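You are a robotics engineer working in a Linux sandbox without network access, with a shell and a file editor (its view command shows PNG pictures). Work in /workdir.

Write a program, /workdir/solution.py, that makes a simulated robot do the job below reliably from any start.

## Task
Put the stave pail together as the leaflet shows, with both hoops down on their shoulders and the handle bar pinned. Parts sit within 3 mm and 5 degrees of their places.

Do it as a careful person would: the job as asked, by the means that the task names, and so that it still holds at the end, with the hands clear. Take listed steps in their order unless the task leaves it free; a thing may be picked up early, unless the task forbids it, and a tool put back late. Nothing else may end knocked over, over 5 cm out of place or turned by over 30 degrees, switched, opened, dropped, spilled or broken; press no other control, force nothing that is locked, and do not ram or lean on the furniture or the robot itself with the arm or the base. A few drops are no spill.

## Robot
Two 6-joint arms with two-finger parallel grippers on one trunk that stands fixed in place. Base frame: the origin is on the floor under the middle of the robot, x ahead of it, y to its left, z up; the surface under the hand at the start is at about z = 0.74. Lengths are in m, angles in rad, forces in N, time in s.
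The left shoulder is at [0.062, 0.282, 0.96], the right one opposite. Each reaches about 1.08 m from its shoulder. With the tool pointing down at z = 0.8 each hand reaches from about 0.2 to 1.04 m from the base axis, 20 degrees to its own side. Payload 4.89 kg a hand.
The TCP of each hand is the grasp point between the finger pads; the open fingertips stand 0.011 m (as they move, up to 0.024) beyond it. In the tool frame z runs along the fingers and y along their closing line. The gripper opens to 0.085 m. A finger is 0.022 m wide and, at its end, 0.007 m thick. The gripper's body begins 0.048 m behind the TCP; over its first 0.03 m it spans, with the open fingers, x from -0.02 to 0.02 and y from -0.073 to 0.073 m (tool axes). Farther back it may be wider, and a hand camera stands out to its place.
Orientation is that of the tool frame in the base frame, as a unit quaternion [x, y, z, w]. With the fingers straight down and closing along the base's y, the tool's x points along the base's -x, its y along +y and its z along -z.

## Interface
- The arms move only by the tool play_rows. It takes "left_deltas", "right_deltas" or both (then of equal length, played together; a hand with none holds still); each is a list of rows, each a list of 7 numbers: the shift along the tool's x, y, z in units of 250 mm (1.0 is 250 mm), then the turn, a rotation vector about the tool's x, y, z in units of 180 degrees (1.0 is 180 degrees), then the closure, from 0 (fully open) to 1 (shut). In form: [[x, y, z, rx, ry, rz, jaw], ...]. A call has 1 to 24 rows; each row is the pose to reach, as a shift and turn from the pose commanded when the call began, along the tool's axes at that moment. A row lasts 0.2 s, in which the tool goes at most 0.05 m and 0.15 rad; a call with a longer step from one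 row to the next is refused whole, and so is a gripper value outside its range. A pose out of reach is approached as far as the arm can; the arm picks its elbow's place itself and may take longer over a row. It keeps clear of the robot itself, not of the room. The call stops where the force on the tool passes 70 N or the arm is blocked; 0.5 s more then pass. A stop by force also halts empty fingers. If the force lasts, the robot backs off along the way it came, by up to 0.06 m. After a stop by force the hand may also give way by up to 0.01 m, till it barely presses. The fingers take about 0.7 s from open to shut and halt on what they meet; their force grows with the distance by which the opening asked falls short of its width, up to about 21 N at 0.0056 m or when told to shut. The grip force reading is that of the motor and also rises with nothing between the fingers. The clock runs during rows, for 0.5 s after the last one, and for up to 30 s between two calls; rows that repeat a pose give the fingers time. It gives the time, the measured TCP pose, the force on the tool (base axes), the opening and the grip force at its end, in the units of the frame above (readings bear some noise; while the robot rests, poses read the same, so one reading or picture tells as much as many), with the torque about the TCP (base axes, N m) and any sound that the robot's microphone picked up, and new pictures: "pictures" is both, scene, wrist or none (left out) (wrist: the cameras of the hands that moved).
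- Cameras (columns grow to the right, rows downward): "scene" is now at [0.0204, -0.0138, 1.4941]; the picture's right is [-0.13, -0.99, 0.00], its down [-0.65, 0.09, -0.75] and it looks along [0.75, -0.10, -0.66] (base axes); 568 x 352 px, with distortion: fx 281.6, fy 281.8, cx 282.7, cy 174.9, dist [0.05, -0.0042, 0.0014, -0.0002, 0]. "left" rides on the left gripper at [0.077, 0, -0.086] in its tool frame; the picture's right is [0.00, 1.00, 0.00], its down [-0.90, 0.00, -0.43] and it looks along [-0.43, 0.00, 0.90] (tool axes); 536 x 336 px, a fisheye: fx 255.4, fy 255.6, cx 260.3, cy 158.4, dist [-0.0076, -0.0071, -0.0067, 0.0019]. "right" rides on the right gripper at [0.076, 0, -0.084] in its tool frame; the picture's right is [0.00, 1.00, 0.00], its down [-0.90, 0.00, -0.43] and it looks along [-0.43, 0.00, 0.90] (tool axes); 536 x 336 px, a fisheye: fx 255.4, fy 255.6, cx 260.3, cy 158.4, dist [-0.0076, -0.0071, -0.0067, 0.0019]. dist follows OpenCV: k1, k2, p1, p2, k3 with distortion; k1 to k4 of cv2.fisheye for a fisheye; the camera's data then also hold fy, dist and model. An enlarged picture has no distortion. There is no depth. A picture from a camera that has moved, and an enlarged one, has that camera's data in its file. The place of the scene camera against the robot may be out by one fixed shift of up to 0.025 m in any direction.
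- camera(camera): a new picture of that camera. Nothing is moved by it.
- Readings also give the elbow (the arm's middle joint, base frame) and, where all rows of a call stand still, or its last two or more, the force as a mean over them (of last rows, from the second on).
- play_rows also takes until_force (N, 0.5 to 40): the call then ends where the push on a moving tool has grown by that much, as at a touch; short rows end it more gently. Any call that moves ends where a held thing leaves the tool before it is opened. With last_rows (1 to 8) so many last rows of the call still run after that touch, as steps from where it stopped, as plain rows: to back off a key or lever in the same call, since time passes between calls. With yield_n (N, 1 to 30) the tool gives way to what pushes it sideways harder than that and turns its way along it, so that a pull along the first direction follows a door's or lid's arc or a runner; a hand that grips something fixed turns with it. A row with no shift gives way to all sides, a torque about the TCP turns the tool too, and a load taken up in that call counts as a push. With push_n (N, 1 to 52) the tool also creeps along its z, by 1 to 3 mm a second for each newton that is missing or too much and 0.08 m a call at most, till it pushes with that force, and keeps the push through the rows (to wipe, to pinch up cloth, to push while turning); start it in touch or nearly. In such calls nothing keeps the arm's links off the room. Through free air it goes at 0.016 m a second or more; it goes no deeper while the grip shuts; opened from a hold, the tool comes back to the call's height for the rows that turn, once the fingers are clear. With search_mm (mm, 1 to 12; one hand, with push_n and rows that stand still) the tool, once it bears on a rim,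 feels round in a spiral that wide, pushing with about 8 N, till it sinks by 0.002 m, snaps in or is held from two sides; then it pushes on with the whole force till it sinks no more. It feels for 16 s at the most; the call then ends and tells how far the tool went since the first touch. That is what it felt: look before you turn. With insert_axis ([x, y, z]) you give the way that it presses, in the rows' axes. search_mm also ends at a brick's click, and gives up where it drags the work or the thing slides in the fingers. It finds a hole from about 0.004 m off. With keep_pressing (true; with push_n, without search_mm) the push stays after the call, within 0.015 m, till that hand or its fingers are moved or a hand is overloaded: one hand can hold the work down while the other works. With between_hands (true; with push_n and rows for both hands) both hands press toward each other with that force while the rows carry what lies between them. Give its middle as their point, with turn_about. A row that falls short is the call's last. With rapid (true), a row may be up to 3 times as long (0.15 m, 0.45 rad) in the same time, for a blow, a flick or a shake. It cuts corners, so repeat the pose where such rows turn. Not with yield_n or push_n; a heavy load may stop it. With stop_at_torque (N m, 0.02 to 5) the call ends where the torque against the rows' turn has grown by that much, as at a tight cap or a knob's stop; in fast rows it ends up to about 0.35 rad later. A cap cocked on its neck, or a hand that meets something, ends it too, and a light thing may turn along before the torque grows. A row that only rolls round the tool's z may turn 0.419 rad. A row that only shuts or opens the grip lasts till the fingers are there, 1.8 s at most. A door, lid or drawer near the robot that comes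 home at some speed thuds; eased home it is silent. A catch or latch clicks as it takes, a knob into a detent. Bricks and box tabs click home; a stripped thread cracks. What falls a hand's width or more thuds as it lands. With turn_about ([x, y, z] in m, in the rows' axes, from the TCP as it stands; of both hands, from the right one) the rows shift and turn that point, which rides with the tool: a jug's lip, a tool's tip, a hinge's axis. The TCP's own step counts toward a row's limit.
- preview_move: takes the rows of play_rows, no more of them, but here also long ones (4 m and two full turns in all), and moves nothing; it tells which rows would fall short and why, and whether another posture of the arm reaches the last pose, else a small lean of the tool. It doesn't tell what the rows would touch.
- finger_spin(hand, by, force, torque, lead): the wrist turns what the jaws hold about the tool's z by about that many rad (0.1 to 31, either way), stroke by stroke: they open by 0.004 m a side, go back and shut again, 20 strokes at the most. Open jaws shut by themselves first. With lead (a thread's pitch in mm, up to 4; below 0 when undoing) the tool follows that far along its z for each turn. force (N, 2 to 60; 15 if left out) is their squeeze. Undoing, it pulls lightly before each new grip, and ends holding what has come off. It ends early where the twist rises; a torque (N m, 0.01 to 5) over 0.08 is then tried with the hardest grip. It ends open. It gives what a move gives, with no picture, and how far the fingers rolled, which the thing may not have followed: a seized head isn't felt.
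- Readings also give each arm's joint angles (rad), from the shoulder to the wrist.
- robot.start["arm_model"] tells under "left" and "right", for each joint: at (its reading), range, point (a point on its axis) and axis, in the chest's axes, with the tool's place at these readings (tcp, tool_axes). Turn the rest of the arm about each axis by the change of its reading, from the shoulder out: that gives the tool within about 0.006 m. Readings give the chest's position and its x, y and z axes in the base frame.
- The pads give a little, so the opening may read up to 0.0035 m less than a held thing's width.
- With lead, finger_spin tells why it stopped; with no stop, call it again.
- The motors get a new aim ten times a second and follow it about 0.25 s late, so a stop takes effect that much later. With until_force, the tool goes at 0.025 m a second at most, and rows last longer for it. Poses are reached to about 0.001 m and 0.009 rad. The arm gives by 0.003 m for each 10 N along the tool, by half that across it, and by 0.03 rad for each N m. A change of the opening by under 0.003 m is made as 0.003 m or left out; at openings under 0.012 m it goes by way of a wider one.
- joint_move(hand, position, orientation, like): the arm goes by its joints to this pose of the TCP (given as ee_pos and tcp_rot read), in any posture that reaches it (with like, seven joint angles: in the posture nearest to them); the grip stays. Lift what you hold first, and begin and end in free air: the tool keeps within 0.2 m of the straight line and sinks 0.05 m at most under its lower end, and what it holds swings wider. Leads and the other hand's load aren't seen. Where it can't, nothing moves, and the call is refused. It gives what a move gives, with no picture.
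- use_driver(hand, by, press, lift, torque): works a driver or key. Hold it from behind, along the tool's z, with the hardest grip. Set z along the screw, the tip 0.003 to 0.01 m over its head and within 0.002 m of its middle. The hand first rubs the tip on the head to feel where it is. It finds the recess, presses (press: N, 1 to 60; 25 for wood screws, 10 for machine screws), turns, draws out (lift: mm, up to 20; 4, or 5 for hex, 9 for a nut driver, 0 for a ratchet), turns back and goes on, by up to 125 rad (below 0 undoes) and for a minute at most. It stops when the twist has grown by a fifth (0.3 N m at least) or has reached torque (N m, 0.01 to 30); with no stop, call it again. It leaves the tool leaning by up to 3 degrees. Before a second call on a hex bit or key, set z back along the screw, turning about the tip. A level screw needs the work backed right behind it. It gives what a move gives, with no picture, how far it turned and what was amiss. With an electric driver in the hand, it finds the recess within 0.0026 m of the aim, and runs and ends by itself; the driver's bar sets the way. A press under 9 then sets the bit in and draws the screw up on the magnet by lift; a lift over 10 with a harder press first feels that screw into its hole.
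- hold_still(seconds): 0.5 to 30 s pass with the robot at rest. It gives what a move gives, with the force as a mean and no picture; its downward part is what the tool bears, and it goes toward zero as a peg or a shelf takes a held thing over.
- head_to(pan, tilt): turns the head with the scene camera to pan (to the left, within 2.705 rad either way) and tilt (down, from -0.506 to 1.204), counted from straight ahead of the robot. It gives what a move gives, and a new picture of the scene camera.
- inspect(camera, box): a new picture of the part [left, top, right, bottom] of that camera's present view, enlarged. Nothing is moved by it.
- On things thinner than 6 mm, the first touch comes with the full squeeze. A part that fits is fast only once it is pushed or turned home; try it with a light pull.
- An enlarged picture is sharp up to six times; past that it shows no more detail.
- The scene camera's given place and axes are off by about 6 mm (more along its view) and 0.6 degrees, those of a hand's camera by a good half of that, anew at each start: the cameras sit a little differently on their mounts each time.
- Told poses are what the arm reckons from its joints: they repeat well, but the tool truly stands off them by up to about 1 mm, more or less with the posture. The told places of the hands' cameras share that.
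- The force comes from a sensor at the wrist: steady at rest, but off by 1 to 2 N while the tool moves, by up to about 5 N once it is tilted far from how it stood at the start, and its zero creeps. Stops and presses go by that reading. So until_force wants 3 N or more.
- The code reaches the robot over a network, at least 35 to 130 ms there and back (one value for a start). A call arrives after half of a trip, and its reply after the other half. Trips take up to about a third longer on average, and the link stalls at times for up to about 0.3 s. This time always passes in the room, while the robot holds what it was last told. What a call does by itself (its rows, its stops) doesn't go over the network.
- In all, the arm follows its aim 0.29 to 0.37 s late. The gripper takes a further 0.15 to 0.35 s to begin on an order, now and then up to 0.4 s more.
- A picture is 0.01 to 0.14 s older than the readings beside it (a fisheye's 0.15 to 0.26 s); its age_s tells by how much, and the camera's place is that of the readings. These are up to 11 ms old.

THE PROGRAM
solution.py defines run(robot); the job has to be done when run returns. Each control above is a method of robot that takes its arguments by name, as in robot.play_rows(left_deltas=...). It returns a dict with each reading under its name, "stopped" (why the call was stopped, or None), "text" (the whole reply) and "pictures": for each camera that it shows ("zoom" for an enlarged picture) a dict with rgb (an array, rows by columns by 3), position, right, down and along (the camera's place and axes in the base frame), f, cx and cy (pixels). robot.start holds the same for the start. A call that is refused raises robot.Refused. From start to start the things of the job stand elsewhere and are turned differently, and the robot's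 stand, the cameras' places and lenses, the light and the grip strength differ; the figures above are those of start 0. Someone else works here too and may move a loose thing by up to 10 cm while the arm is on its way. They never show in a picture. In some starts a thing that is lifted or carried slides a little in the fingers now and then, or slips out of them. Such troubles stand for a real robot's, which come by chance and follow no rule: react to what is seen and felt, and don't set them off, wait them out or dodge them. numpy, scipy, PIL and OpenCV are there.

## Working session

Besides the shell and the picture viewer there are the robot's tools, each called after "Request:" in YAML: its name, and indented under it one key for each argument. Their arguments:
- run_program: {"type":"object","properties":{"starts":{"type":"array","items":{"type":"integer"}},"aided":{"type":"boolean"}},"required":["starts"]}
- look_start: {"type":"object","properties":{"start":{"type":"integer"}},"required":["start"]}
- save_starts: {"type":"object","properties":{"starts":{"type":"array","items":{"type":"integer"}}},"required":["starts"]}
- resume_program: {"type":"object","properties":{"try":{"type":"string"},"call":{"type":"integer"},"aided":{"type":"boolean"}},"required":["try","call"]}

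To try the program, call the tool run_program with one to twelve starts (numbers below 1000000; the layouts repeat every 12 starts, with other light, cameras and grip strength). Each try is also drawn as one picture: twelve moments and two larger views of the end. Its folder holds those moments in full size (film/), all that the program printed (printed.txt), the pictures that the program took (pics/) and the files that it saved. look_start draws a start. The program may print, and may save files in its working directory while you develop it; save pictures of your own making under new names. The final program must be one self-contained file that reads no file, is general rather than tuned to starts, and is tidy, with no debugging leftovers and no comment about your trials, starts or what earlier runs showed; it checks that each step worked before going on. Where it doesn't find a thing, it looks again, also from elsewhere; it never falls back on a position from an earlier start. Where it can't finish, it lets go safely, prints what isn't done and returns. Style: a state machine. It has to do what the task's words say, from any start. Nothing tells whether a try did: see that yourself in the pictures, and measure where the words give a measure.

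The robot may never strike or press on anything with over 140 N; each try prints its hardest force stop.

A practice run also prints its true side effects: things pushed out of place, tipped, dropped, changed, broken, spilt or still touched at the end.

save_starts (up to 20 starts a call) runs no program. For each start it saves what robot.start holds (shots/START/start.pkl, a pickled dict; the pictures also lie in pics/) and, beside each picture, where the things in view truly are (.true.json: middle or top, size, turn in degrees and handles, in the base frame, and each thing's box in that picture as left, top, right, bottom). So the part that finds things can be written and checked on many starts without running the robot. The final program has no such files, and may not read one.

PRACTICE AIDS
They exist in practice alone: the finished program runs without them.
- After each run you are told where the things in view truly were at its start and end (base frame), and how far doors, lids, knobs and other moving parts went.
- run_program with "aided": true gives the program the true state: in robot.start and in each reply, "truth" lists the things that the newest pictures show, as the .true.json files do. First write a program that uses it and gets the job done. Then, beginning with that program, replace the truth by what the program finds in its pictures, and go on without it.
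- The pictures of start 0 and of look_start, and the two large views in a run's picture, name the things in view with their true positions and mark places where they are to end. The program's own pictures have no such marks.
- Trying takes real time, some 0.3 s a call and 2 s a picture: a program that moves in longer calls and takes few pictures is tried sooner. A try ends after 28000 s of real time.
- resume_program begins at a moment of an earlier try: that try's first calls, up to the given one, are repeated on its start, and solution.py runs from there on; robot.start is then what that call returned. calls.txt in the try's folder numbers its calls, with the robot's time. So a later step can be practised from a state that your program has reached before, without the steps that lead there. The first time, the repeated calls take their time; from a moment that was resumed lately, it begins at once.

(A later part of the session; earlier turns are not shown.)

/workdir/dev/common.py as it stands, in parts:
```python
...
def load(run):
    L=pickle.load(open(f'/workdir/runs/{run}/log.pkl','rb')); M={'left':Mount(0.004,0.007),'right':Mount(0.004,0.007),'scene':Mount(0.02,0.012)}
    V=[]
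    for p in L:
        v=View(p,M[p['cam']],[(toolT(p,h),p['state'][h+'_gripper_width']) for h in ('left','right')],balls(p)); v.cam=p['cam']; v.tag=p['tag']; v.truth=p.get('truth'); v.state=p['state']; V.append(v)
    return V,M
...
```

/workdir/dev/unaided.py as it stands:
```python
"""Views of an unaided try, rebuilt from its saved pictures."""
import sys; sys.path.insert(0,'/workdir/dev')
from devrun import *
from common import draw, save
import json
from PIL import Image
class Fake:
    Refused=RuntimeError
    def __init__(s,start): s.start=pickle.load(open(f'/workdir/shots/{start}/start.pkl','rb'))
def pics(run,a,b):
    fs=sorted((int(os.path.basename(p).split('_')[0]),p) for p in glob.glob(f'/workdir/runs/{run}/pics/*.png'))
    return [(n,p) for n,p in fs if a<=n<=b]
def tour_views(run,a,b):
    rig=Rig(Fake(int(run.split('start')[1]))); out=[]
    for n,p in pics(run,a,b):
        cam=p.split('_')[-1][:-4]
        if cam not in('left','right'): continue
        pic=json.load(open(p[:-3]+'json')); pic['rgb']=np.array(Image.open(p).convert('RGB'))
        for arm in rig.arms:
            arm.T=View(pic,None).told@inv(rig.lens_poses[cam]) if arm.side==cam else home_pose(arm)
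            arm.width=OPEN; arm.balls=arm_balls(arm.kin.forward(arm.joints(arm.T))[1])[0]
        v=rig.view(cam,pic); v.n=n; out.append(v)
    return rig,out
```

```bash
cd /workdir && cat src/e_motion.py
```

```text
from d_fit import *  # dev

# ---------------------------------------------------------------- the robot

class Trouble(Exception):
    """A step did not go as planned; looking again may mend it."""


class Arm:
    def __init__(self, side, start):
        chest = pose(start["chest position"], tidy(np.array(start["chest axes"]).T))
        self.side = side
        self.kin = Kinematics(start["arm_model"][side], chest)
        self.base = apply(chest, self.kin.base * self.kin.mirror)
        self.opening = OPEN
        self.load = self.grip = None
        self.trail = []
        self.read(start)

    def read(self, reply):
        value = lambda name: np.array(reply[self.side + "_" + name], float)
        self.T = pose(value("ee_pos"), Rotation.from_quat(value("tcp_rot")).as_matrix())
        self.width, self.force = float(value("gripper_width")), value("force")
        self.balls = arm_balls(self.kin.forward(value("joint angles")[Kinematics.JOINTS])[1])[0]
        if self.load:
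            self.load.T = self.T @ self.grip

    def reaches(self, poses):
        return self.kin.inverse(poses)[1].all()

    def joints(self, T):
        return self.kin.inverse(T)[0][0]

    def holding(self, T):
        """The tool pose that brings the load to T."""
        return T @ inv(self.grip)


class Rig:
    """The robot's controls in terms of poses in the base frame."""

    def __init__(self, robot):
        self.robot = robot
        self.arms = [Arm(side, robot.start) for side in ("left", "right")]
        self.mounts = {"left": Mount(0.004, 0.007), "right": Mount(0.004, 0.007), "scene": Mount(0.02, 0.012)}
        self.lenses = {name: self.view(name, robot.start["pictures"][name]) for name in self.mounts}
        self.lens_poses = {arm.side: inv(arm.T) @ self.lenses[arm.side].told for arm in self.arms}

    def other(self, arm):
        return self.arms[1 - self.arms.index(arm)]

    def absorb(self, reply):
        for arm in self.arms:
            arm.read(reply)
        return reply["stopped"]

    def play(self, arm, poses, **options):
        """Run through the poses and come to rest on the last. Gives the reason of a stop, or None."""
        poses = list(poses) + [poses[-1]]
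        for k in range(0, len(poses), 24):
            rows = [[*(d[:3] / 0.25), *(d[3:] / math.pi), 1 - arm.opening / OPEN]
                    for d in (twist(arm.T, T) for T in poses[k:k + 24])]
            try:
                reply = self.robot.play_rows(**{arm.side + "_deltas": np.array(rows).tolist()}, **options)
            except self.robot.Refused as refusal:
                raise Trouble(f"a move was refused: {refusal}")
            way = [arm.T] + poses[k:k + 24]
            stop = self.absorb(reply)
            arm.trail += way[:np.argmin([np.dot(gap(T, arm.T), (1, 0.1)) for T in way]) + 1]
            if stop:
                return stop
        return None

    def run(self, arm, poses, **options):
        stop = self.play(arm, poses, **options)
        if stop:
            raise Trouble(stop)

    def slide(self, arm, *goals, step=0.02):
        """Straight lines through free air."""
        self.run(arm, straight([arm.T, *goals], step))

    def withdraw(self, arm, *goals):
        """Straight lines out into free air, from where there is no way to retrace."""
        try:
            self.slide(arm, *goals)
        finally:
            arm.trail = []

    def feel(self, arm, *goals, force=4.0, step=0.005):
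        """Straight lines that end at a touch. Tells whether there was one."""
        stop = self.play(arm, straight([arm.T, *goals], step), until_force=force)
        if stop and "as much as was asked" not in stop:
            raise Trouble(stop)
        return bool(stop)

    def set_jaws(self, arm, opening):
        arm.opening = min(opening, OPEN)
        self.play(arm, [arm.T])

    def aim_head(self, target):
        x, y, z = target - self.lenses["scene"].pose[:3, 3]
        reply = self.robot.head_to(pan=math.atan2(y, x), tilt=min(math.atan2(-z, math.hypot(x, y)), 1.2))
        self.absorb(reply)
        return self.picture("scene")

    def view(self, camera, picture):
        return View(picture, self.mounts[camera], [(arm.T, arm.width) for arm in self.arms],
                    [ball for arm in self.arms for ball in zip(arm.balls, 1.15 * BALL_RADII)])

    def picture(self, camera):
        self.lenses[camera] = self.view(camera, self.robot.camera(camera=camera)["pictures"][camera])
        return self.lenses[camera]

    def lens(self, camera):
        """The camera as it now stands, without a new picture."""
        lens = self.lenses[camera]
        for arm in self.arms:
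            if arm.side == camera:
                lens.told = arm.T @ self.lens_poses[camera]
        return lens

    def zoom(self, camera, points, margin=0.012):
        """An enlarged picture of the points, as a list of one view, or of none if they are out of sight."""
        lens = self.lens(camera)
        px = lens.project(points)
        px = px[lens.inside(px) & ((points - lens.pose[:3, 3]) @ lens.pose[:3, 2] > 0)]
        if len(px) < max(1, len(points) // 5):
            return []
        border = margin * lens.focal[0] / np.linalg.norm(points.mean(0) - lens.pose[:3, 3])
        low, high = px.min(0) - border, px.max(0) + border
        half = np.minimum(np.maximum((high - low) / 2, max(high - low) / 3.2), lens.size / 2 - 1)
        half = np.maximum(half, 30)
        centre = np.clip((low + high) / 2, half, lens.size - 1 - half)
        box = np.r_[centre - half, centre + half].round().astype(int).tolist()
        view = self.view(camera, self.robot.inspect(camera=camera, box=box)["pictures"]["zoom"])
        if "gain" in lens.cache:
            view.cache["gain"] = lens.cache["gain"]
        return [view]


def straight(poses, step):
    rows = []
    for A, B in zip(poses, poses[1:]):
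        shift, turn = gap(A, B)
        n = max(1, math.ceil(max(shift / step, turn / min(0.12, 6 * step))))
        rows += [between(A, B, k / n) for k in range(1, n + 1)]
    return rows


# ------------------------------------------------------- clearance and routes

class World:
    """What is known of the table and of all that is on it."""

    def __init__(self):
        self.table_z = 0.74
        self.table = np.array([[0.0, -9.0], [9.0, 9.0]])
        self.things = []
        self.clutter = np.zeros((0, 3))
        self.drags = []

    def room_gaps(self, pts):
        """Distances to the table top and to the walls behind the table and to its right."""
        return np.minimum(pts[..., 2] - self.table_z,
                          np.minimum(self.table[1, 0] - pts[..., 0], pts[..., 1] - self.table[0, 1]) + 0.05)

    def exposure(self, pts):
        """By how much a part that is dropped from there may bounce past the table's edge."""
        inside = np.minimum(pts[..., :2] - self.table[0], self.table[1, 1] - pts[..., 1:2]).min(-1)
        return np.maximum(0.1 + 0.7 * (pts[..., 2] - self.table_z) - inside, 0)

    def of_kind(self, *kinds):
        return [t for t in self.things if t.kind in kinds]

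    def ground(self, point):
        """The height at which a stave would stand there."""
        in_rack = any(np.all(np.abs(apply(inv(rack.T), point)[:2]) < RACK[:2]) for rack in self.of_kind("rack"))
        return self.table_z + RACK[2] * in_rack

    def changed(self, gone=(), come=()):
        world = copy.copy(self)
        world.things = [t for t in self.things if t not in gone] + list(come)
        return world


MARGIN = 0.025


class Space:
    """The clearance of an arm among the things. `beside` is the other arm, where it is to count."""

    def __init__(self, world, skip=(), beside=None):
        self.world = world
        clouds = [t.skin for t in world.things if t not in skip] + [world.clutter, TRUNK]
        self.balls, self.radii = TRUNK, np.full(len(TRUNK), TRUNK_RADIUS)
        if beside:
            clouds.append(apply(beside.T, gripper_skin(round(beside.width / MM))))
            self.balls, self.radii = np.vstack([TRUNK, beside.balls]), np.r_[self.radii, BALL_RADII]
        self.points = np.vstack(clouds)
        self.tree = cKDTree(self.points, balanced_tree=False, compact_nodes=False)

    def near(self, pts, cap):
        return np.minimum(self.tree.query(pts, distance_upper_bound=cap)[0], cap)

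    def load_gap(self, shape, T, cap=MARGIN):
        return self.near(apply(T, shape.sparse), cap).min()

    def hand_gap(self, T, width, cap=MARGIN):
        """The gripper against the things."""
        local = apply(inv(T), self.points)
        local = local[(local[:, 2] < 0.025 + cap) & (np.abs(local[:, 1]) < 0.075 + cap)
                      & (np.abs(local[:, 0] - 0.023) < 0.08 + cap) & (local[:, 2] > -0.205 - cap)]
        slim = (local[:, 2] > cap - 0.075) & (np.abs(local[:, 0]) > 0.02 + cap)
        return gripper_gaps(local[~slim], width).min(initial=cap)

    def arm_gaps(self, kin, q, width, cap=MARGIN):
        """For rows of joint angles: the links against everything, and the gripper against the robot."""
        T, links = kin.forward(q)
        balls = arm_balls(links)
        gaps = np.minimum(self.near(balls, cap + 0.07), self.world.room_gaps(balls)) - BALL_RADII
        foreign = np.linalg.norm(balls[:, 1:, None] - self.balls, axis=3) - BALL_RADII[1:, None] - self.radii
        robot = np.concatenate([balls[:, :13], np.broadcast_to(self.balls, (len(T),) + self.balls.shape)], 1)
        hand = gripper_gaps((robot - T[:, None, :3, 3]) @ T[:, :3, :3], width) - np.r_[BALL_RADII[:13], self.radii]
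        return np.minimum(np.minimum(gaps.min(1), foreign.min((1, 2))), np.minimum(hand.min(1), cap))

    def gaps(self, kin, q, width, carried=None):
        """For rows of joint angles: the least clearance of all, and the height of the lowest point over the table."""
        T = kin.forward(q)[0]
        place = lambda pts: pts @ T[:, :3, :3].transpose(0, 2, 1) + T[:, None, :3, 3]
        corners = gripper_corners(width)
        body = place(corners.reshape(-1, 3))
        gaps = self.arm_gaps(kin, q, width)
        if carried is not None:
            load = place(carried)
            body = np.concatenate([body, load], 1)
            robot = np.linalg.norm(load[:, ::10, None] - self.balls, axis=3) - self.radii
            gaps = np.minimum(gaps, np.minimum(self.near(load, MARGIN).min(1), robot.min((1, 2))))
        gaps = np.minimum(gaps, self.world.room_gaps(body).min(1))
        radii = np.linalg.norm(corners[:, -1] - corners[:, 0], axis=1) / 2
        rough = (self.near(place(corners.mean(1)), MARGIN + radii.max()) - radii).min(1)
        for k in np.nonzero(rough < gaps)[0]:
            gaps[k] = min(gaps[k], self.hand_gap(T[k], width))
        return gaps, body[..., 2].min(1) - self.world.table_z


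class Route:
    """A way for one arm through free air, made of straight pieces in joint space."""

    CRUISE = 0.15
    WEIGHTS = np.array([3, 3, 2.5, 1.3, 1.3, 1])

    def __init__(self, space, arm, goal):
        self.space, self.arm, self.kin = space, arm, arm.kin
        self.width = arm.width if arm.load else max(arm.width, arm.opening)
        self.carried = apply(arm.grip, arm.load.shape.sparse) if arm.load else None
        self.ends = np.array([arm.T, goal])
        self.joints = self.kin.inverse(self.ends)[0]
        self.end_gaps, self.end_heights = space.gaps(self.kin, self.joints, self.width, self.carried)

    def piece(self, a, b, fineness=0.015):
        T = self.kin.forward(np.linspace(a, b, 7))[0]
        length = sum(max(shift + 0.15 * turn, 0.3 * turn) for shift, turn in map(gap, T, T[1:]))
        return np.linspace(a, b, max(2, math.ceil(length / fineness) + 1))

    def clear(self, q, high, widening):
        """Whether the rows keep the margin; near its ends the way may be as tight and as low as they are."""
        gaps, heights = self.space.gaps(self.kin, q, self.width, self.carried)
        away = self.kin.forward(q)[0][:, None, :3, 3] - self.ends[:, :3, 3]
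        eased = np.minimum(self.end_gaps, np.maximum(self.end_gaps - 3 * MM, 0.6 * self.end_gaps)) - 0.5 * MM
        need = np.minimum((eased + widening * np.linalg.norm(away, axis=2)).min(1), MARGIN - MM)
        floor = (self.end_heights - 0.02 + 1.2 * np.linalg.norm(away[..., :2], axis=2)).min(1)
        return (gaps >= need) & ((heights >= np.minimum(floor, self.CRUISE)) | (not high))

    def waypoints(self, count):
        """The two ends, raised poses near them, and random postures between those."""
        backs = (0, 0.06, 0.15, -0.06, -0.11) if self.arm.load else (0, 0.06, 0.15)
        raised = [shifted(T, up * EZ + back * unit((self.arm.base - T[:3, 3]) * [1, 1, 0]))
                  for T in self.ends for up in (0.06, 0.13, 0.2) for back in backs]
        raised += [shifted(T, up * EZ + 0.025 * heading(a)) for T in self.ends for up in (0.05, 0.14) for a in range(6)]
        q, ok = self.kin.inverse(raised)
        pool = np.vstack([self.joints, q[ok], self.kin.inverse(home_pose(self.arm))[0]])
        random = np.random.default_rng(count)
        a, b = pool[random.integers(len(pool), size=(2, count))]
        mixed = a + random.random((count, 6)) * (b - a) + random.normal(0, 0.15, (count, 6))
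        back, ok = self.kin.inverse(self.kin.forward(mixed)[0])
        return np.vstack([pool, mixed[ok & (np.abs(back - mixed).max(1) < 0.01)]])

    def blocked(self, a, b, rules):
        """A posture on the piece that is not clear, or None."""
        rows = self.piece(a, b)
        for some in (rows[1::4], rows):
            bad = some[~self.clear(some, *rules)]
            if len(bad):
                return bad[len(bad) // 2]
        return None

    def risks(self, q):
        """For rows of joint angles: how much dearer a way gets there by holding its load high and near the edge."""
        if self.carried is None:
            return np.zeros(len(q))
        return self.space.world.exposure((self.kin.forward(q)[0] @ pose(self.carried.mean(0)))[:, :3, 3]) / 0.05

    def search(self, count, patience, *rules):
        """Try the shortest chain of waypoints; a blocked piece makes all pieces that pass near there dearer."""
        q = self.waypoints(count)
        q = q[self.clear(q, *rules) | (np.arange(len(q)) < 2)]
        spans = (q - q[:, None]) * self.WEIGHTS
        lengths = np.linalg.norm(spans, axis=2) + 1e-6
        risks = self.risks(q)
        cost, tried = lengths * (1 + (risks + risks[:, None]) / 2) + 0.25, np.eye(len(q), dtype=bool)
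        for _ in range(patience):
            before = csgraph.dijkstra(cost, indices=1, return_predecessors=True)[1]
            if before[0] < 0:
                break
            path = [0]
            while path[-1] != 1:
                path.append(before[path[-1]])
            untried = [(a, b) for a, b in zip(path, path[1:]) if not tried[a, b]]
            if not untried:
                return q[path]
            a, b = untried[-1]
            tried[a, b] = tried[b, a] = True
            bad = self.blocked(q[a], q[b], rules)
            if bad is not None:
                to = ((bad - q) * self.WEIGHTS)[:, None]
                share = np.clip((to * spans).sum(2) / lengths ** 2, 0, 1)[..., None]
                cost += ~tried * np.exp(-((to - share * spans) ** 2).sum(2) / 0.1)
                cost[a, b] = cost[b, a] = 0
        return None

    def rows(self):
        for attempt in ((10, 140, True, 0.08), (20, 80, False, 0.03), (120, 300, False, 0.01)):
            path = self.search(*attempt)
            if path is not None:
                break
        else:
            raise Trouble(f"the {self.arm.side} arm finds no free way")
        rows = []
        for a, b in zip(path, path[1:]):
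            q = self.piece(a, b)
            T = self.kin.forward(q)[0]
            gaps = self.space.gaps(self.kin, q, self.width, self.carried)[0]
            steps = np.array(list(map(gap, T, T[1:])))
            pace = np.clip(np.minimum(gaps[1:], gaps[:-1]) / MARGIN, 0.4, 1)
            time = np.r_[0, np.cumsum(np.maximum(steps[:, 0] / 0.042, steps[:, 1] / 0.13) / pace)]
            marks = np.linspace(0, time[-1], math.ceil(time[-1]) + 1)[1:]
            rows += list(self.kin.forward(a + np.outer(np.interp(marks, time, np.linspace(0, 1, len(q))), b - a))[0])
        return rows[:-1] + [self.ends[1]]


def home_pose(arm):
    """Drawn back and aside, so that the camera sees the middle of the table beside the fingers."""
    return pose([0.46, 0.43 * arm.kin.sign, 1.15], rot(0.3 * arm.kin.sign * EZ) @ rot(-0.2 * EY) @ DOWN)
```

```bash
cd /workdir && cat dev/devrun.py dev/fresh.py dev/t67.py; cat dev/ed.py; cat dev/drophoop.py
```

```text
"""Dev harness: logs, checkpoints for resume_program, oracle survey."""
import os
for _k in('OMP_NUM_THREADS','OPENBLAS_NUM_THREADS'): os.environ[_k]='1'
import sys, os, time, pickle, traceback, glob, importlib
sys.path.insert(0,'/workdir/src'); sys.path.insert(0,'/workdir/dev')
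import h_job, d_fit, e_motion
from h_job import *
np.set_printoptions(precision=4,suppress=True,linewidth=200)
LOG=None; T0=time.process_time()
def log(*a):
    global LOG
    if LOG is None: LOG=open('log.txt','a')
    print(*a,file=LOG,flush=True)
class Proxy:
    def __init__(s,robot,n=0): s.r=robot; s.n=n; s.start=robot.start; s.Refused=robot.Refused; s.clock=0; s.truth=None; s.last=None
    def __getattr__(s,name):
        if name.startswith('__'): raise AttributeError(name)
        f=getattr(s.r,name)
        def call(**k):
            s.n+=1; r=f(**k); s.clock=r.get('clock',s.clock)
            if r.get('truth'): s.truth=r['truth']
            if 'clock' in r: s.last=r
            if r.get('stopped'):
                h='left' if 'left_deltas' in k else 'right'
                log('   stop',s.n,r['stopped'][:150].replace('the force on the tool changed by as much as was asked','touch')[:90],h[0],np.round(r[h+'_force'],1),np.round(r[h+'_ee_pos'],4))
            if name=='play_rows':
                h='left' if 'left_deltas' in k else 'right'; rows=k[h+'_deltas']
                if len(rows)==2 and rows[0][6]==1 and abs(rows[0][0])+abs(rows[0][2])<1e-9: log('   closed',s.n,round(r[h+'_gripper_width']*1000,1),np.round(r[h+'_force'],1))
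            snd=[l for l in r['text'].split('\n') if 'sound' in l or 'heard' in l or 'microphone' in l]
            if snd: log('   SOUND',s.n,snd)
            return r
        return call
def slim(v):
    import copy
    w=copy.copy(v); w.cache={k:x for k,x in v.cache.items() if k=='gain'}; return w
View.__getstate__=lambda s:{**s.__dict__,'cache':{k:x for k,x in s.cache.items() if k=='gain'}}
def _thing_state(s): return {**s.__dict__,'shape':None if s.kind in SHAPES else s.shape}
def _thing_set(s,d): s.__dict__.update(d); s.shape=s.shape or SHAPES[s.kind]
Thing.__getstate__=_thing_state; Thing.__setstate__=_thing_set
Rig.__getstate__=lambda s:{**s.__dict__,'robot':None}
def mm(d): return (np.asarray(d)*1000).round(1)
def install(job):
    """log every adjust with pictures"""
    orig=d_fit.adjust
    def adj(unknowns,views,others=(),*a,**k):
        if not job.verbose: return orig(unknowns,views,others,*a,**k)
        n=job.rig.robot.n
        pickle.dump((unknowns,views,list(others),a,k),open(f'adj_{n:04d}.pkl','wb'))
        r=orig(unknowns,views,others,*a,**k)
        log(f'   adj {n}',len(views),'views',' | '.join(f'{u.things[0].kind} {mm(twist(u.start,u.pivot))} s={u.things[0].score:.2f} v={u.things[0].visible:.0f}' for u in unknowns[:3]))
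        return r
    h_job.adjust=adj
    upd=Survey.update
    def update(s):
        pickle.dump((s.world,s.views,s.joined),open(f'survey_{job.rig.robot.n:04d}.pkl','wb')); upd(s)
    Survey.update=update
def compare(job):
    tr=job.rig.robot.truth
    if not tr: return
    K={'pail bottom':'bottom','short stave':'short','long stave':'long','wide hoop':'wide','narrow hoop':'narrow','handle bar':'bar'}; out=[]
    for t in tr:
        if t['name'] not in K: continue
        c=job.world.of_kind(K[t['name']]); e=min([np.linalg.norm(x.middle-t['centre']) for x in c]+[9])
        if e>0.003: out.append((K[t['name']],t['centre'],t['tilt'],round(e*1000)))
    if out: log('   OFF',out)
class DevJob(Job):
    verbose=True; most=7
    def retry(s,reason):
        log(f'!! retry [{s.rig.robot.n}] {reason}', s.arm.load and mm(twist(s.pail.place(s.slot)@s.way[0 if 'shifted' in reason else -1],s.arm.load.T))); return Job.retry(s,reason)
    def is_down(s):
        r=Job.is_down(s); log('   down',r,mm(twist(s.pail.place(s.slot),s.arm.load.T))); return r
    def step(s,state):
        r=s.rig.robot
        pickle.dump((s,state.__name__),open(f'ck_{r.n:04d}.pkl','wb'))
        extra=''; n=state.__name__
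        if n=='pick': p=s.plan; extra=f'{p.arm.side} {p.thing.kind} {p.thing.middle.round(3)} final={p.grasp.final} cost={p.cost:.1f} along={p.grasp.T[:3,2].round(2)} closing={p.grasp.T[:3,1].round(2)} z={p.grasp.T[2,3]*1000:.0f} open={p.opening*1000:.0f} park={bool(s.after_parking)}'
        if n in('drag','draw'): p=s.plan; extra=f'{p.arm.side} {p.thing.kind} {p.thing.middle.round(3)} shift={mm(p.shift)} cost={p.cost:.1f}'
        if n.startswith(('set_','straighten')): extra=f'slot {s.slot}'
        log(f'[{r.n}] t={r.clock:.0f} cpu={time.process_time()-T0:.0f} {n} {extra}')
        try: nxt=state()
        except Trouble as t:
            log(f'!! TROUBLE [{r.n}] {n}: {t}',[round(a.width*1000,1) for a in s.rig.arms]); compare(s); nxt=s.setback(state,t); s.ntr=getattr(s,'ntr',0)+1
            if s.ntr>=s.most: log('GIVE UP'); return None
        if n=='survey': log('   found',{k:[round(float(t.score),2) for t in s.world.of_kind(k)] for k in COUNTS},len(s.world.clutter),s.pail and list(s.pail.parts),mm(twist(np.eye(4),s.rig.mounts['scene'].T))); compare(s)
        if n=='inspect': log('   stray',{k:round(float(s.pail.stray(k))*1000,1) for k in s.pail.parts},'min score',min([(round(float(v.score),2),round(v.visible),str(k)) for k,v in s.pail.parts.items() if v.visible>30]+[(1,)]),{k:round(float(v.score),2) for k,v in s.pail.parts.items() if k not in s.pail.staves}); compare(s)
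        if r.truth and n=='inspect' and len(s.pail.parts)>12: log('   truth',[(t['name'][:4],t['centre'],t['tilt']) for t in r.truth if t['name'] in('long stave','pail bottom','handle bar','wide hoop','narrow hoop') and np.linalg.norm(np.array(t['centre'][:2])-s.pail.bottom.middle[:2])<0.09])
        return nxt
def resume(robot,run,call,cls=DevJob):
    job,name=pickle.load(open(f'/workdir/runs/{run}/ck_{call:04d}.pkl','rb'))
    job.__class__=cls; job.rig.robot=Proxy(robot,call)
    return job,getattr(job,name)
def drive(job,state,until=None):
    install(job)
    try:
        while state and not (until and until(job,state)): state=job.step(state)
    except Exception: log(traceback.format_exc()); print(traceback.format_exc()[-300:]); return
    log('END',job.rig.robot.clock)
def fresh(robot,until=None):
    job=DevJob(Proxy(robot)); drive(job,job.survey,until)
def midway(robot,layout,bottom=None,count=0,until=None):
    """a new job that begins in the middle of an earlier try"""
    p=Proxy(robot); st=dict(p.hold_still(seconds=0.5)); st['pictures']={c:p.camera(camera=c)['pictures'][c] for c in('left','right','scene')}
    log('arm_model' in robot.start)
    st['arm_model']=robot.start.get('arm_model') or pickle.load(open(f'/workdir/shots/{layout}/start.pkl','rb'))['arm_model']
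    p.start=st; job=DevJob(p)
    if bottom:
        w=job.world; job.pail=P=Pail(Thing('bottom',pose([bottom[0],bottom[1],0.74],rot(math.radians(bottom[2])*EZ))))
        for k,sl in [(k,sl) for k,slots in STEPS for sl in slots][:count]: P.parts[sl]=Thing(k,P.place(sl))
        w.things=P.members; w.table=pickle.load(open(f'/workdir/dev/found{layout}.pkl','rb'))[0]
    drive(job,job.survey,until)
import sys
sys.path.insert(0,'/workdir/dev')
from devrun import *
def run(robot): fresh(robot)
from unaided import *
for f in sys.argv[1:]:
    w,views,J=pickle.load(open(f,'rb'))
    s=Survey(w,views,J); t=time.time(); s.update()
    P=Pail(w.of_kind('bottom')[0]); P.take_stock(w)
    print(f[-30:],round(time.time()-t),len(J)-1,list(P.parts),[(t.kind,mm(t.middle).round().astype(int).tolist(),round(math.degrees(tilt_of(t.T))),round(float(t.score),2)) for t in w.things if t not in P.members and t.kind in('short','long','wide','narrow')],flush=True)
def sub(f,a,b):
    f='/workdir/'+f; s=open(f).read(); assert s.count(a)==1,(f,a[:60],s.count(a)); open(f,'w').write(s.replace(a,b))
def between(f,a,b,new):
    f='/workdir/'+f; s=open(f).read(); i=s.index(a); j=s.index(b,i) if b else len(s); open(f,'w').write(s[:i]+new+s[j:])
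A,B,C,D,E,F,G,H=['src/'+n+'.py' for n in 'a_geom b_camera c_shapes d_fit e_motion f_grasp g_find h_job'.split()]
import sys
sys.path.insert(0,'/workdir/dev')
from devrun import *
def patch(job):
    job.catches=0; job.world.drags=getattr(job.world,'drags',[])
    for t in job.world.things: t.misses=[]
def drop(job,off,z):
    """test state: let the held hoop fall from a place beside the pail's axis"""
    arm=job.arm; h=arm.load; best=None
    for k in range(24):
        T=pose(job.pail.bottom.T[:3,3]+[off[0],off[1],z],rot(k*math.pi/12*EZ)); G=arm.holding(T)
        if G[2,2]>0: T=T@turned(math.pi*EX); G=arm.holding(T)
        if arm.reaches(G):
            c=strain(arm.joints(G))
            if best is None or c<best[0]: best=(c,G)
    job.travel(arm,best[1]); job.rig.set_jaws(arm,0.05); arm.trail=[]
    job.rig.robot.hold_still(seconds=2); job.rig.robot.camera(camera='scene')
    log('DROPPED',off,[(t['name'],t['centre'],t['tilt']) for t in job.rig.robot.truth if 'hoop' in t['name']])
    job.world.things.remove(h); arm.load=None
def scenes(robot,run,call,drops,stop=True):
    job,state=resume(robot,run,call); patch(job); job.most=6; job.verbose=False
    for off,z in drops:
        drop(job,off,z); job.setbacks=0; job.ntr=0
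        drive(job,job.survey,lambda j,s:s==j.carry or s==j.choose and 'narrow' in j.pail.parts)
        if not job.arm.load: return
def scenes2(robot,layout,bottom,count,drops):
    import devrun
    keep=devrun.drive; got=[]
    devrun.drive=lambda job,state,until=None: got.append(job)
    midway(robot,layout,bottom,count); devrun.drive=keep; job=got[0]; job.most=6; job.verbose=False
    install(job); state=job.survey
    def go(state):
        try:
            while state and state!=job.carry and len(job.pail.parts)<=count: state=job.step(state)
        except Exception: log(traceback.format_exc()); return False
        return state==job.carry
    if not go(state): return
    for off,z in drops:
        drop(job,off,z); job.setbacks=0; job.ntr=0
        if not go(job.survey): return
    log('END')
def scenes3(robot,run,call,drops,count=13):
    job,state=resume(robot,run,call); job.most=6; job.verbose=False; install(job)
    def go(state):
        try:
            while state and state!=job.carry and not(state==job.choose and len(job.pail.parts)>count): state=job.step(state)
        except Exception: log(traceback.format_exc()); return False
        return state==job.carry
    if not go(state): return
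    for off,z in drops:
        drop(job,off,z); job.setbacks=0; job.ntr=0
        if not go(job.survey): return
    log('END')
```

```bash
cd /workdir && cat src/c_shapes.py
```

```text
from b_camera import *  # dev

# ------------------------------------------------------- shapes of the parts

MM = 0.001
FACETS = 12
FACET = 2 * math.pi / FACETS
APOTHEM = 64.0 * MM                                  # pail's axis to a seated stave's inner face
STAVE_RADII = np.array([80.0, 77.3, 74.5]) * MM      # outer face: foot, middle and top section
SHOULDERS = np.array([42.0, 88.0]) * MM
STAVE_LENGTH = {"short": 120 * MM, "long": 178 * MM}
EYE_Z, EYE = 156 * MM, 15.2 * MM                     # the square hole of a long stave
RIM_FOOT, FLOOR, PLATE_EDGE, PLATE_TOP, RIM_TOP = np.array([4.0, 14.0, 24.0, 26.3, 27.9]) * MM
PLATE_FLAT, PLATE, RIM = np.array([61.9, 63.7, 82.6]) * MM
HOOPS = {"wide": [80.1 * MM, 24 * MM], "narrow": [77.7 * MM, 15 * MM]}     # outer radius, height
HOOP_WALL = 1.3 * MM
HOOP_Z = {"wide": FLOOR + SHOULDERS[0], "narrow": FLOOR + SHOULDERS[1]}
STAVE_TOP = FLOOR + STAVE_LENGTH["short"]
BAR_SIDE, BAR_END, BAR_NECK, BAR_HOLE = np.array([14.0, 97.3, -82.2, 81.2]) * MM
PIN_SHAFT, PIN_HEAD, PIN_R, PIN_HEAD_R = np.array([27.0, 26.0, 2.9, 6.8]) * MM
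RACK = np.array([92.6, 59.2, 9, 19.5, 52.75, 27.75, 3.5]) * MM
BLOCK = np.array([20.2, 22.0]) * MM
LEAFLET = np.array([420, 148.5, 261, 200]) * MM


class Shape:
    """A solid made of convex pieces: edge samples for fitting, planes for hiding, points for clearance."""

    def __init__(self, pieces, step=4 * MM, edges=True):
        self.pieces = [np.asarray(p, float) for p in pieces]
        hulls = [ConvexHull(p) for p in self.pieces]
        planes = [np.unique(np.round(h.equations, 6), axis=0) for h in hulls]
        most = max(len(p) for p in planes)
        self.planes = np.array([np.vstack([p] + [p[:1]] * (most - len(p))) for p in planes])
        corners = np.vstack(self.pieces)
        self.low, self.high = corners.min(0), corners.max(0)
        self.middle = (self.low + self.high) / 2
        self.radius = np.linalg.norm(corners - self.middle, axis=1).max()
        self.axis = np.eye(3)[np.argmax(self.high - self.low)]
        self.edges = np.zeros((0, 13))
        skin = []
        for i, hull in enumerate(hulls):
            skin.append(hull_skin(hull, step))
            if edges:
                rows = hull_edges(hull, step)
                buried = np.delete(self.depths(rows[:, :3]), i, 1) < 0.2 * MM
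                self.edges = np.vstack([self.edges, rows[~buried.any(1)]])
        skin = np.vstack(skin)
        self.skin = thinned(skin, 0.7 * step)
        self.sparse = thinned(skin, 7 * MM)

    def depths(self, pts):
        """For each point and piece, how far outside it the point lies (negative inside)."""
        flat = self.planes.reshape(-1, 4)
        return (pts @ flat[:, :3].T + flat[:, 3]).reshape(len(pts), *self.planes.shape[:2]).max(2)

    def hides(self, eye, pts, grow):
        """Whether the solid, grown by `grow`, lies between the eye and each point."""
        flat = self.planes.reshape(-1, 4)
        start = flat[:, :3] @ eye + flat[:, 3] - grow
        rate = (pts - eye) @ flat[:, :3].T
        t = -start / np.where(np.abs(rate) < 1e-9, 1e-9, rate)
        size = (len(pts),) + self.planes.shape[:2]
        enter = np.where(rate < 0, t, 0.0).reshape(size).max(2)
        leave = np.where(rate >= 0, t, 1.0).reshape(size).min(2)
        return (enter < np.minimum(leave, 1.0)).any(1)

    def add_line(self, a, b, n1, n2, crease=0.0, step=4 * MM):
        self.edges = np.vstack([self.edges, edge_rows(np.array(a, float), np.array(b, float), n1, n2, crease, step)])

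    def add_circle(self, centre, radius, up, out, crease=0.0, count=72):
        """An edge round z whose faces look along z by `up` and away from the axis by `out`."""
        a = (np.arange(count) + 0.5) * 2 * math.pi / count
        r = np.column_stack([np.cos(a), np.sin(a), 0 * a])
        rows = np.column_stack([centre + radius * r, np.cross(EZ, r), 0 * r + up * EZ, out * r, 0 * a + crease])
        self.edges = np.vstack([self.edges, rows])


def thinned(pts, step):
    return pts[np.unique(np.round(pts / step), axis=0, return_index=True)[1]]


def edge_rows(a, b, n1, n2, crease, step):
    """Samples along an edge: point, direction, both faces' normals, weight where it is no outline."""
    count = max(1, round(np.linalg.norm(b - a) / step))
    t = (np.arange(count)[:, None] + 0.5) / count
    return np.hstack([a + t * (b - a), np.tile(np.r_[unit(b - a), n1, n2, crease], (count, 1))])


def hull_edges(hull, step):
    rows = []
    for i, (corners, others) in enumerate(zip(hull.simplices, hull.neighbors)):
        for k, j in enumerate(others):
            n1, n2 = hull.equations[i, :3], hull.equations[j, :3]
            a, b = hull.points[np.delete(corners, k)]
            if j > i and n1 @ n2 < 0.9998 and np.linalg.norm(a - b) > 0.6 * step:
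                rows.append(edge_rows(a, b, n1, n2, 0.0, step))
    return np.vstack(rows + [np.zeros((0, 13))])


def hull_skin(hull, step):
    pts = [hull.points]
    for a, b, c in hull.points[hull.simplices]:
        n = int(max(np.linalg.norm(b - a), np.linalg.norm(c - a), np.linalg.norm(c - b)) / (0.7 * step)) + 1
        u, v = np.nonzero(np.add.outer(np.arange(n + 1), np.arange(n + 1)) <= n)
        pts.append(a + np.outer(u / n, b - a) + np.outer(v / n, c - a))
    return np.vstack(pts)


def cuboid(x, y, z):
    return np.array([[a, b, c] for a in x for b in y for c in z], float)


def bevelled(corners, bevel):
    inward = bevel * np.sign(corners.mean(0) - corners)
    return np.vstack([corners + inward * (1 - axis) for axis in np.eye(3)])


def layers(*rings):
    """Corners of a convex piece from (outline in x and y, z) pairs."""
    return np.vstack([np.column_stack([ring, np.full(len(ring), z)]) for ring, z in rings])


def polygon(radius, count, turn=0.0):
    a = turn + np.arange(count) * 2 * math.pi / count
    return radius * np.column_stack([np.cos(a), np.sin(a)])


def ring_pieces(outer, inner, z0, z1, count=18):
    o, i = polygon(outer, count), polygon(inner, count)
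    quads = [np.array([o[k - 1], o[k], i[k], i[k - 1]]) for k in range(count)]
    return [layers((q, z0), (q, z1)) for q in quads]


def stave_outline(radius, inset=0.0, seam=0.2 * MM):
    half = FACET / 2
    side = seam + inset
    a = np.linspace(-1, 1, 5) * (half - side / radius)
    arc = np.column_stack([np.sin(a), np.cos(a)]) * (radius - inset) - [0, APOTHEM]
    x = (APOTHEM + inset / 2) * math.tan(half) - side
    return np.vstack([arc, [[x, inset / 2], [-x, inset / 2]]])


def stave_shape(kind):
    """x across, y from the inner face outward, z from the foot up."""
    top = STAVE_LENGTH[kind]
    foot, waist, neck = (stave_outline(r) for r in STAVE_RADII)
    shape = Shape([layers((stave_outline(STAVE_RADII[0], 1.6 * MM), 0), (foot, 2 * MM), (foot, SHOULDERS[0])),
                   layers((waist, SHOULDERS[0]), (waist, SHOULDERS[1])),
                   layers((neck, SHOULDERS[1]), (neck, top - 4.5 * MM), (stave_outline(STAVE_RADII[2], 2 * MM), top))])
    e = shape.edges
    step = (np.abs(e[:, 2, None] - SHOULDERS).min(1) < 0.1 * MM) & (e[:, 1] > 8 * MM)
    e[step, 12] = 1.0
    if kind == "long":
        h = EYE / 2
        for y, n in ((0.0, -EY), (STAVE_RADII[2] - APOTHEM - 0.3 * MM, EY)):
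            for s in (-1, 1):
                shape.add_line((s * h, y, EYE_Z - h), (s * h, y, EYE_Z + h), n, n, 1.0, 3 * MM)
                shape.add_line((-h, y, EYE_Z + s * h), (h, y, EYE_Z + s * h), n, n, 1.0, 3 * MM)
    return shape


def bottom_shape():
    corner = 1 / math.cos(FACET / 2)
    plate, top = polygon(PLATE * corner, FACETS, FACET / 2), polygon(PLATE_FLAT * corner, FACETS, FACET / 2)
    disc = polygon(RIM - MM, 18)
    core = layers((plate, FLOOR), (plate, PLATE_EDGE), (top, PLATE_TOP))
    shape = Shape([core, layers((0.9 * disc, 0), (disc, RIM_FOOT), (disc, FLOOR))]
                  + ring_pieces(RIM, RIM - HOOP_WALL, RIM_FOOT, RIM_TOP), edges=False)
    rows = hull_edges(ConvexHull(core), 5 * MM)
    rows = rows[np.abs(rows[:, 5]) < 0.1]
    rows[:, 12] = 0.5
    shape.edges = rows
    shape.add_circle(RIM_TOP * EZ, RIM, 1, 1, count=96)
    shape.add_circle(RIM_FOOT * EZ, RIM, -1, 1, count=96)
    return shape


def hoop_shape(kind):
    radius, height = HOOPS[kind]
    shape = Shape(ring_pieces(radius, radius - HOOP_WALL, 0, height), edges=False)
    for z, up in ((height, 1), (0, -1)):
        shape.add_circle(z * EZ, radius, up, 1)
        shape.add_circle(z * EZ, radius - HOOP_WALL, up, -1)
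    return shape


def bar_shape():
    """x from the head to the tip, z along the pin's hole."""
    h = BAR_SIDE / 2
    shaft = np.vstack([cuboid((BAR_NECK, BAR_END - 4.5 * MM), (-h, h), (-h, h)),
                       cuboid((BAR_END,), (-4.2 * MM, 4.2 * MM), (-4.2 * MM, 4.2 * MM))])
    shape = Shape([bevelled(cuboid((-BAR_END, BAR_NECK), (-15 * MM, 15 * MM), (-h, h)), 1.5 * MM), shaft])
    for up in (-1, 1):
        shape.add_circle(np.array([BAR_HOLE, 0, up * h]), 3.6 * MM, up, 0, 1.0, 24)
    tip = shape.edges[shape.edges[:, 0] > BAR_END - 4.5 * MM]
    shape.edges = np.vstack([shape.edges, tip, tip])
    return shape


def pin_shape():
    """z from the tip to the head."""
    disc = lambda r: polygon(r, 16)
    top = PIN_SHAFT + PIN_HEAD
    return Shape([layers((disc(1.9 * MM), 0), (disc(PIN_R), 4 * MM), (disc(PIN_R), PIN_SHAFT)),
                  layers((disc(PIN_HEAD_R), PIN_SHAFT), (disc(PIN_HEAD_R), top - 2.5 * MM), (disc(4.7 * MM), top))],
                 step=2 * MM)


def rack_shape():
    length, width, floor, top, outer, inner, rail = RACK
    x = (-length, length)
    rails = [cuboid(x, (y - rail, y + rail), (floor, top)) for y in (-outer, -inner, inner, outer)]
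    return Shape([cuboid(x, (-width, width), (0, floor))] + rails, step=5 * MM)


def leaflet_shape():
    """x from the front edge to the back; only the printed sheet has edges."""
    width, depth, height, foot = LEAFLET
    corners = [np.array([x, y, z]) for x, z in ((0, 0.003), (depth, height)) for y in (-width / 2, width / 2)]
    behind = [c + [0.004, 0, -0.003] for c in corners] + list(cuboid((foot,), (-width / 2, width / 2), (0,)))
    shape = Shape([corners + behind], step=7 * MM, edges=False)
    face = unit([-height, 0, depth])
    for i, j in ((0, 1), (1, 3), (3, 2), (2, 0)):
        back = 0.1 * np.cross(face, unit(corners[j] - corners[i])) - face
        shape.add_line(corners[i], corners[j], face, back, 1.0, 8 * MM)
    return shape


def part_shapes():
    shapes = {kind: stave_shape(kind) for kind in STAVE_LENGTH}
    shapes.update({kind: hoop_shape(kind) for kind in HOOPS})
    block = Shape([cuboid((-BLOCK[0], BLOCK[0]), (-BLOCK[0], BLOCK[0]), (0, BLOCK[1]))])
    shapes.update(bottom=bottom_shape(), bar=bar_shape(), pin=pin_shape(), rack=rack_shape(), block=block,
                  leaflet=leaflet_shape())
    return shapes


SHAPES = part_shapes()
SLENDER = ("short", "long", "bar", "pin")


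class Thing:
    def __init__(self, kind, T, shape=None):
        self.kind, self.T, self.shape = kind, T, shape or SHAPES[kind]
        self.score = self.visible = 0.0
        self.misses = []

    @property
    def middle(self):
        return apply(self.T, self.shape.middle)

    @property
    def skin(self):
        return apply(self.T, self.shape.skin)

    def at(self, T):
        return Thing(self.kind, T, self.shape)


def centred(kind, middle, R):
    return Thing(kind, pose(middle - R @ SHAPES[kind].middle, R))


# -------------------------------------------------------- shape of the robot

OPEN = 85 * MM


def fingertip(width):
    """How far the fingertips stand beyond the TCP at this opening."""
    return math.sqrt((57.5 * MM) ** 2 - (min(width, OPEN) / 2 - 5.5 * MM) ** 2) - 33 * MM


def gripper_boxes(width):
    """Rows of (x0, x1, y0, y1, z0, z1) in the tool frame, for y >= 0; the pad comes first."""
    h, tip = width / 2 / MM, fingertip(width) / MM
    return MM * np.array([
        (-11, 11, h, h + 7, tip - 38, tip),
        (-7.5, 7.5, h + 6, h + 13.5, tip - 40, tip - 5),
        (-13.5, 13.5, h + 1, h + 18, tip - 50, tip - 38),
        (-14, 14, h + 1, h + 31, tip - 60, tip - 44),
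        (-19.5, 19.5, h / 2, h + 14, -90, tip - 56),
        (-14, 14, h, min(h + 41, 75), tip - 76, tip - 58),
        (-14, 14, 0, 62 + 0.3 * h, -100, tip - 74),
        (-19.5, 19.5, 0, 42, -100, -48),
        (-40, 40, 0, 42, -205, -88),
        (-57, -35, 0, 17, -127, -78),
        (35, 103, 0, 17, -130, -78)])


def gripper_corners(width, grow=0.0):
    """The corners of the gripper's boxes, both halves."""
    boxes = gripper_boxes(width) + grow * np.array([-1, 1] * 3)
    half = np.stack([boxes[:, [x, y, z]] for x in (0, 1) for y in (2, 3) for z in (4, 5)], 1)
    return np.vstack([half, half * [1, -1, 1]])


@functools.lru_cache(maxsize=None)
def gripper_skin(millimetres):
    hulls = [ConvexHull(corners) for corners in gripper_corners(millimetres * MM)]
    return thinned(np.vstack([hull_skin(hull, 7 * MM) for hull in hulls]), 4 * MM)


def gripper_gaps(local, width):
    """Distances from points in the tool frame to the gripper, negative inside it."""
    boxes = gripper_boxes(width)
    p = np.stack([local[..., 0], np.abs(local[..., 1]), local[..., 2]], -1)[..., None, :]
    d = np.maximum(boxes[:, 0::2] - p, p - boxes[:, 1::2])
    return (np.sqrt((np.maximum(d, 0) ** 2).sum(-1)) + np.minimum(d.max(-1), 0)).min(-1)


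TRUNK, TRUNK_RADIUS = np.outer(np.arange(0.6, 1.6, 0.12), EZ), 0.15
BALL_RADII = np.array([0.065] * 6 + [0.068] * 2 + [0.048] * 7 + [0.058] * 5)


def arm_balls(links):
    """Centres of the balls that cover an arm, for rows of link points."""
    shoulder, elbow, first, second, third = np.moveaxis(links, -2, 0)
    inward = second - first
    row = lambda a, b, ts: [a + t * (b - a) for t in ts]
    return np.stack(row(shoulder + inward, elbow + inward, np.linspace(0, 1, 6)) + [elbow + inward / 2]
                    + row(elbow, first, np.arange(8) / 8) + row(first, second, (0, 0.5))
                    + row(second, third, (0, 0.5, 1)), -2)
```

```bash
cd /workdir && cat dev/unaided.py; sed -n '/^class Kinematics/,$p' src/a_geom.py; python - <<'E'
import sys; sys.path.insert(0,'dev')
from devrun import *
for i in range(12):
    f=pickle.load(open(f'dev/found{i}.pkl','rb')); print(i,f[0].round(2).tolist(),len(f))
E
```

```text
"""Views of an unaided try, rebuilt from its saved pictures."""
import sys; sys.path.insert(0,'/workdir/dev')
from devrun import *
from common import draw, save
import json
from PIL import Image
class Fake:
    Refused=RuntimeError
    def __init__(s,start): s.start=pickle.load(open(f'/workdir/shots/{start}/start.pkl','rb'))
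def pics(run,a,b):
    fs=sorted((int(os.path.basename(p).split('_')[0]),p) for p in glob.glob(f'/workdir/runs/{run}/pics/*.png'))
    return [(n,p) for n,p in fs if a<=n<=b]
def tour_views(run,a,b):
    rig=Rig(Fake(int(run.split('start')[1]))); out=[]
    for n,p in pics(run,a,b):
        cam=p.split('_')[-1][:-4]
        if cam not in('left','right'): continue
        pic=json.load(open(p[:-3]+'json')); pic['rgb']=np.array(Image.open(p).convert('RGB'))
        for arm in rig.arms:
            arm.T=View(pic,None).told@inv(rig.lens_poses[cam]) if arm.side==cam else home_pose(arm)
            arm.width=OPEN; arm.balls=arm_balls(arm.kin.forward(arm.joints(arm.T))[1])[0]
        v=rig.view(cam,pic); v.n=n; out.append(v)
    return rig,out
class Kinematics:
    """Closed-form model of one arm; the right arm is the left one's mirror image."""

    JOINTS = [0, 1, 3, 4, 5, 6]

    def __init__(self, model, chest):
        point = np.array(model["point"])[self.JOINTS]
        axis = np.array(model["axis"])[self.JOINTS]
        side = axis[1]
        flat = lambda v: np.linalg.norm(v - side * (v @ side))
        self.chest = chest
        self.sign = math.copysign(1.0, point[0, 1])
        self.mirror = np.array([1.0, self.sign, 1.0])
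        self.base = np.r_[point[0, :2], point[1, 2]] * self.mirror
        self.upper = flat(point[2] - point[1])
        self.fore = flat(point[3] - point[2])
        self.offset = abs((point[4] - point[0]) @ side)
        self.knuckle = (point[5] - point[4]) @ axis[4] * self.sign
        self.hand = abs((np.array(model["tcp"]) - point[4]) @ axis[5])
        self.limits = np.array(model["range"])[self.JOINTS]

    def forward(self, q):
        """Tool poses and link points (shoulder, elbow, three wrist joints) for rows of joint angles."""
        q = np.atleast_2d(q)
        swing = axis_turns(EZ, -q[:, 0])
        ex, ey = swing[:, :, 0], swing[:, :, 1]
        up = lambda a: ex * np.sin(a)[:, None] + EZ * np.cos(a)[:, None]
        pitch = q[:, 1] + q[:, 2] - q[:, 3]
        R = swing @ axis_turns(EY, pitch) @ axis_turns(EX, q[:, 4] - math.pi / 2) @ axis_turns(EZ, q[:, 5]) @ DOWN
        elbow = self.base + self.upper * up(q[:, 1])
        wrist1 = elbow + self.fore * up(q[:, 1] + q[:, 2])
        wrist2 = wrist1 - self.offset * ey
        wrist3 = wrist2 + self.knuckle * up(pitch + math.pi / 2)
        T = np.tile(np.eye(4), (len(q), 1, 1))
        T[:, :3, 3] = (wrist3 + self.hand * R[:, :, 2]) * self.mirror
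        T[:, :3, :3] = R * np.outer(self.mirror, self.mirror)
        links = np.stack([np.broadcast_to(self.base, elbow.shape), elbow, wrist1, wrist2, wrist3], 1)
        return self.chest @ T, apply(self.chest, links * self.mirror)

    def inverse(self, T, least_bend=LEAST_BEND):
        """Joint angles for tool poses, and for each whether it is comfortably within reach."""
        T = inv(self.chest) @ np.reshape(T, (-1, 4, 4))
        R = T[:, :3, :3] * np.outer(self.mirror, self.mirror)
        w = T[:, :3, 3] * self.mirror - self.hand * R[:, :, 2] - self.base
        rho = np.maximum(np.hypot(w[:, 0], w[:, 1]), self.offset + 1e-6)
        psi = np.arctan2(w[:, 1], w[:, 0]) + np.arcsin(self.offset / rho)
        local = axis_turns(EZ, -psi) @ R
        z = local[:, :, 2]
        q5 = np.arccos(np.clip(-z[:, 1], -1, 1))
        pitch = np.arctan2(-z[:, 0], -z[:, 2])
        roll = axis_turns(EX, math.pi / 2 - q5) @ axis_turns(EY, -pitch) @ local @ DOWN
        out = np.sqrt(rho ** 2 - self.offset ** 2) - self.knuckle * np.cos(pitch)
        up = w[:, 2] + self.knuckle * np.sin(pitch)
        bend = (out ** 2 + up ** 2 - self.upper ** 2 - self.fore ** 2) / (2 * self.upper * self.fore)
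        q3 = np.arccos(np.clip(bend, -1, 1))
        q2 = np.arctan2(out, up) - np.arctan2(self.fore * np.sin(q3), self.upper + self.fore * np.cos(q3))
        q = np.column_stack([-psi, q2, q3, q2 + q3 - pitch, q5, np.arctan2(roll[:, 1, 0], roll[:, 0, 0])])
        ok = np.all((q > self.limits[:, 0] + 0.06) & (q < self.limits[:, 1] - 0.06), 1)
        return q, ok & (q3 > least_bend) & (np.sin(q5) > 0.3)
0 [[0.42, -0.62], [1.1, 0.68]] 4
1 [[0.56, -0.62], [1.25, 0.67]] 4
2 [[0.46, -0.57], [1.16, 0.72]] 4
3 [[0.51, -0.57], [1.2, 0.72]] 4
4 [[0.52, -0.66], [1.2, 0.62]] 4
5 [[0.41, -0.62], [1.1, 0.66]] 4
6 [[0.46, -0.62], [1.16, 0.68]] 4
7 [[0.5, -0.62], [1.21, 0.68]] 4
8 [[0.46, -0.58], [1.16, 0.73]] 4
9 [[0.51, -0.57], [1.2, 0.72]] 4
10 [[0.46, -0.62], [1.16, 0.67]] 4
11 [[0.46, -0.57], [1.16, 0.73]] 4
```

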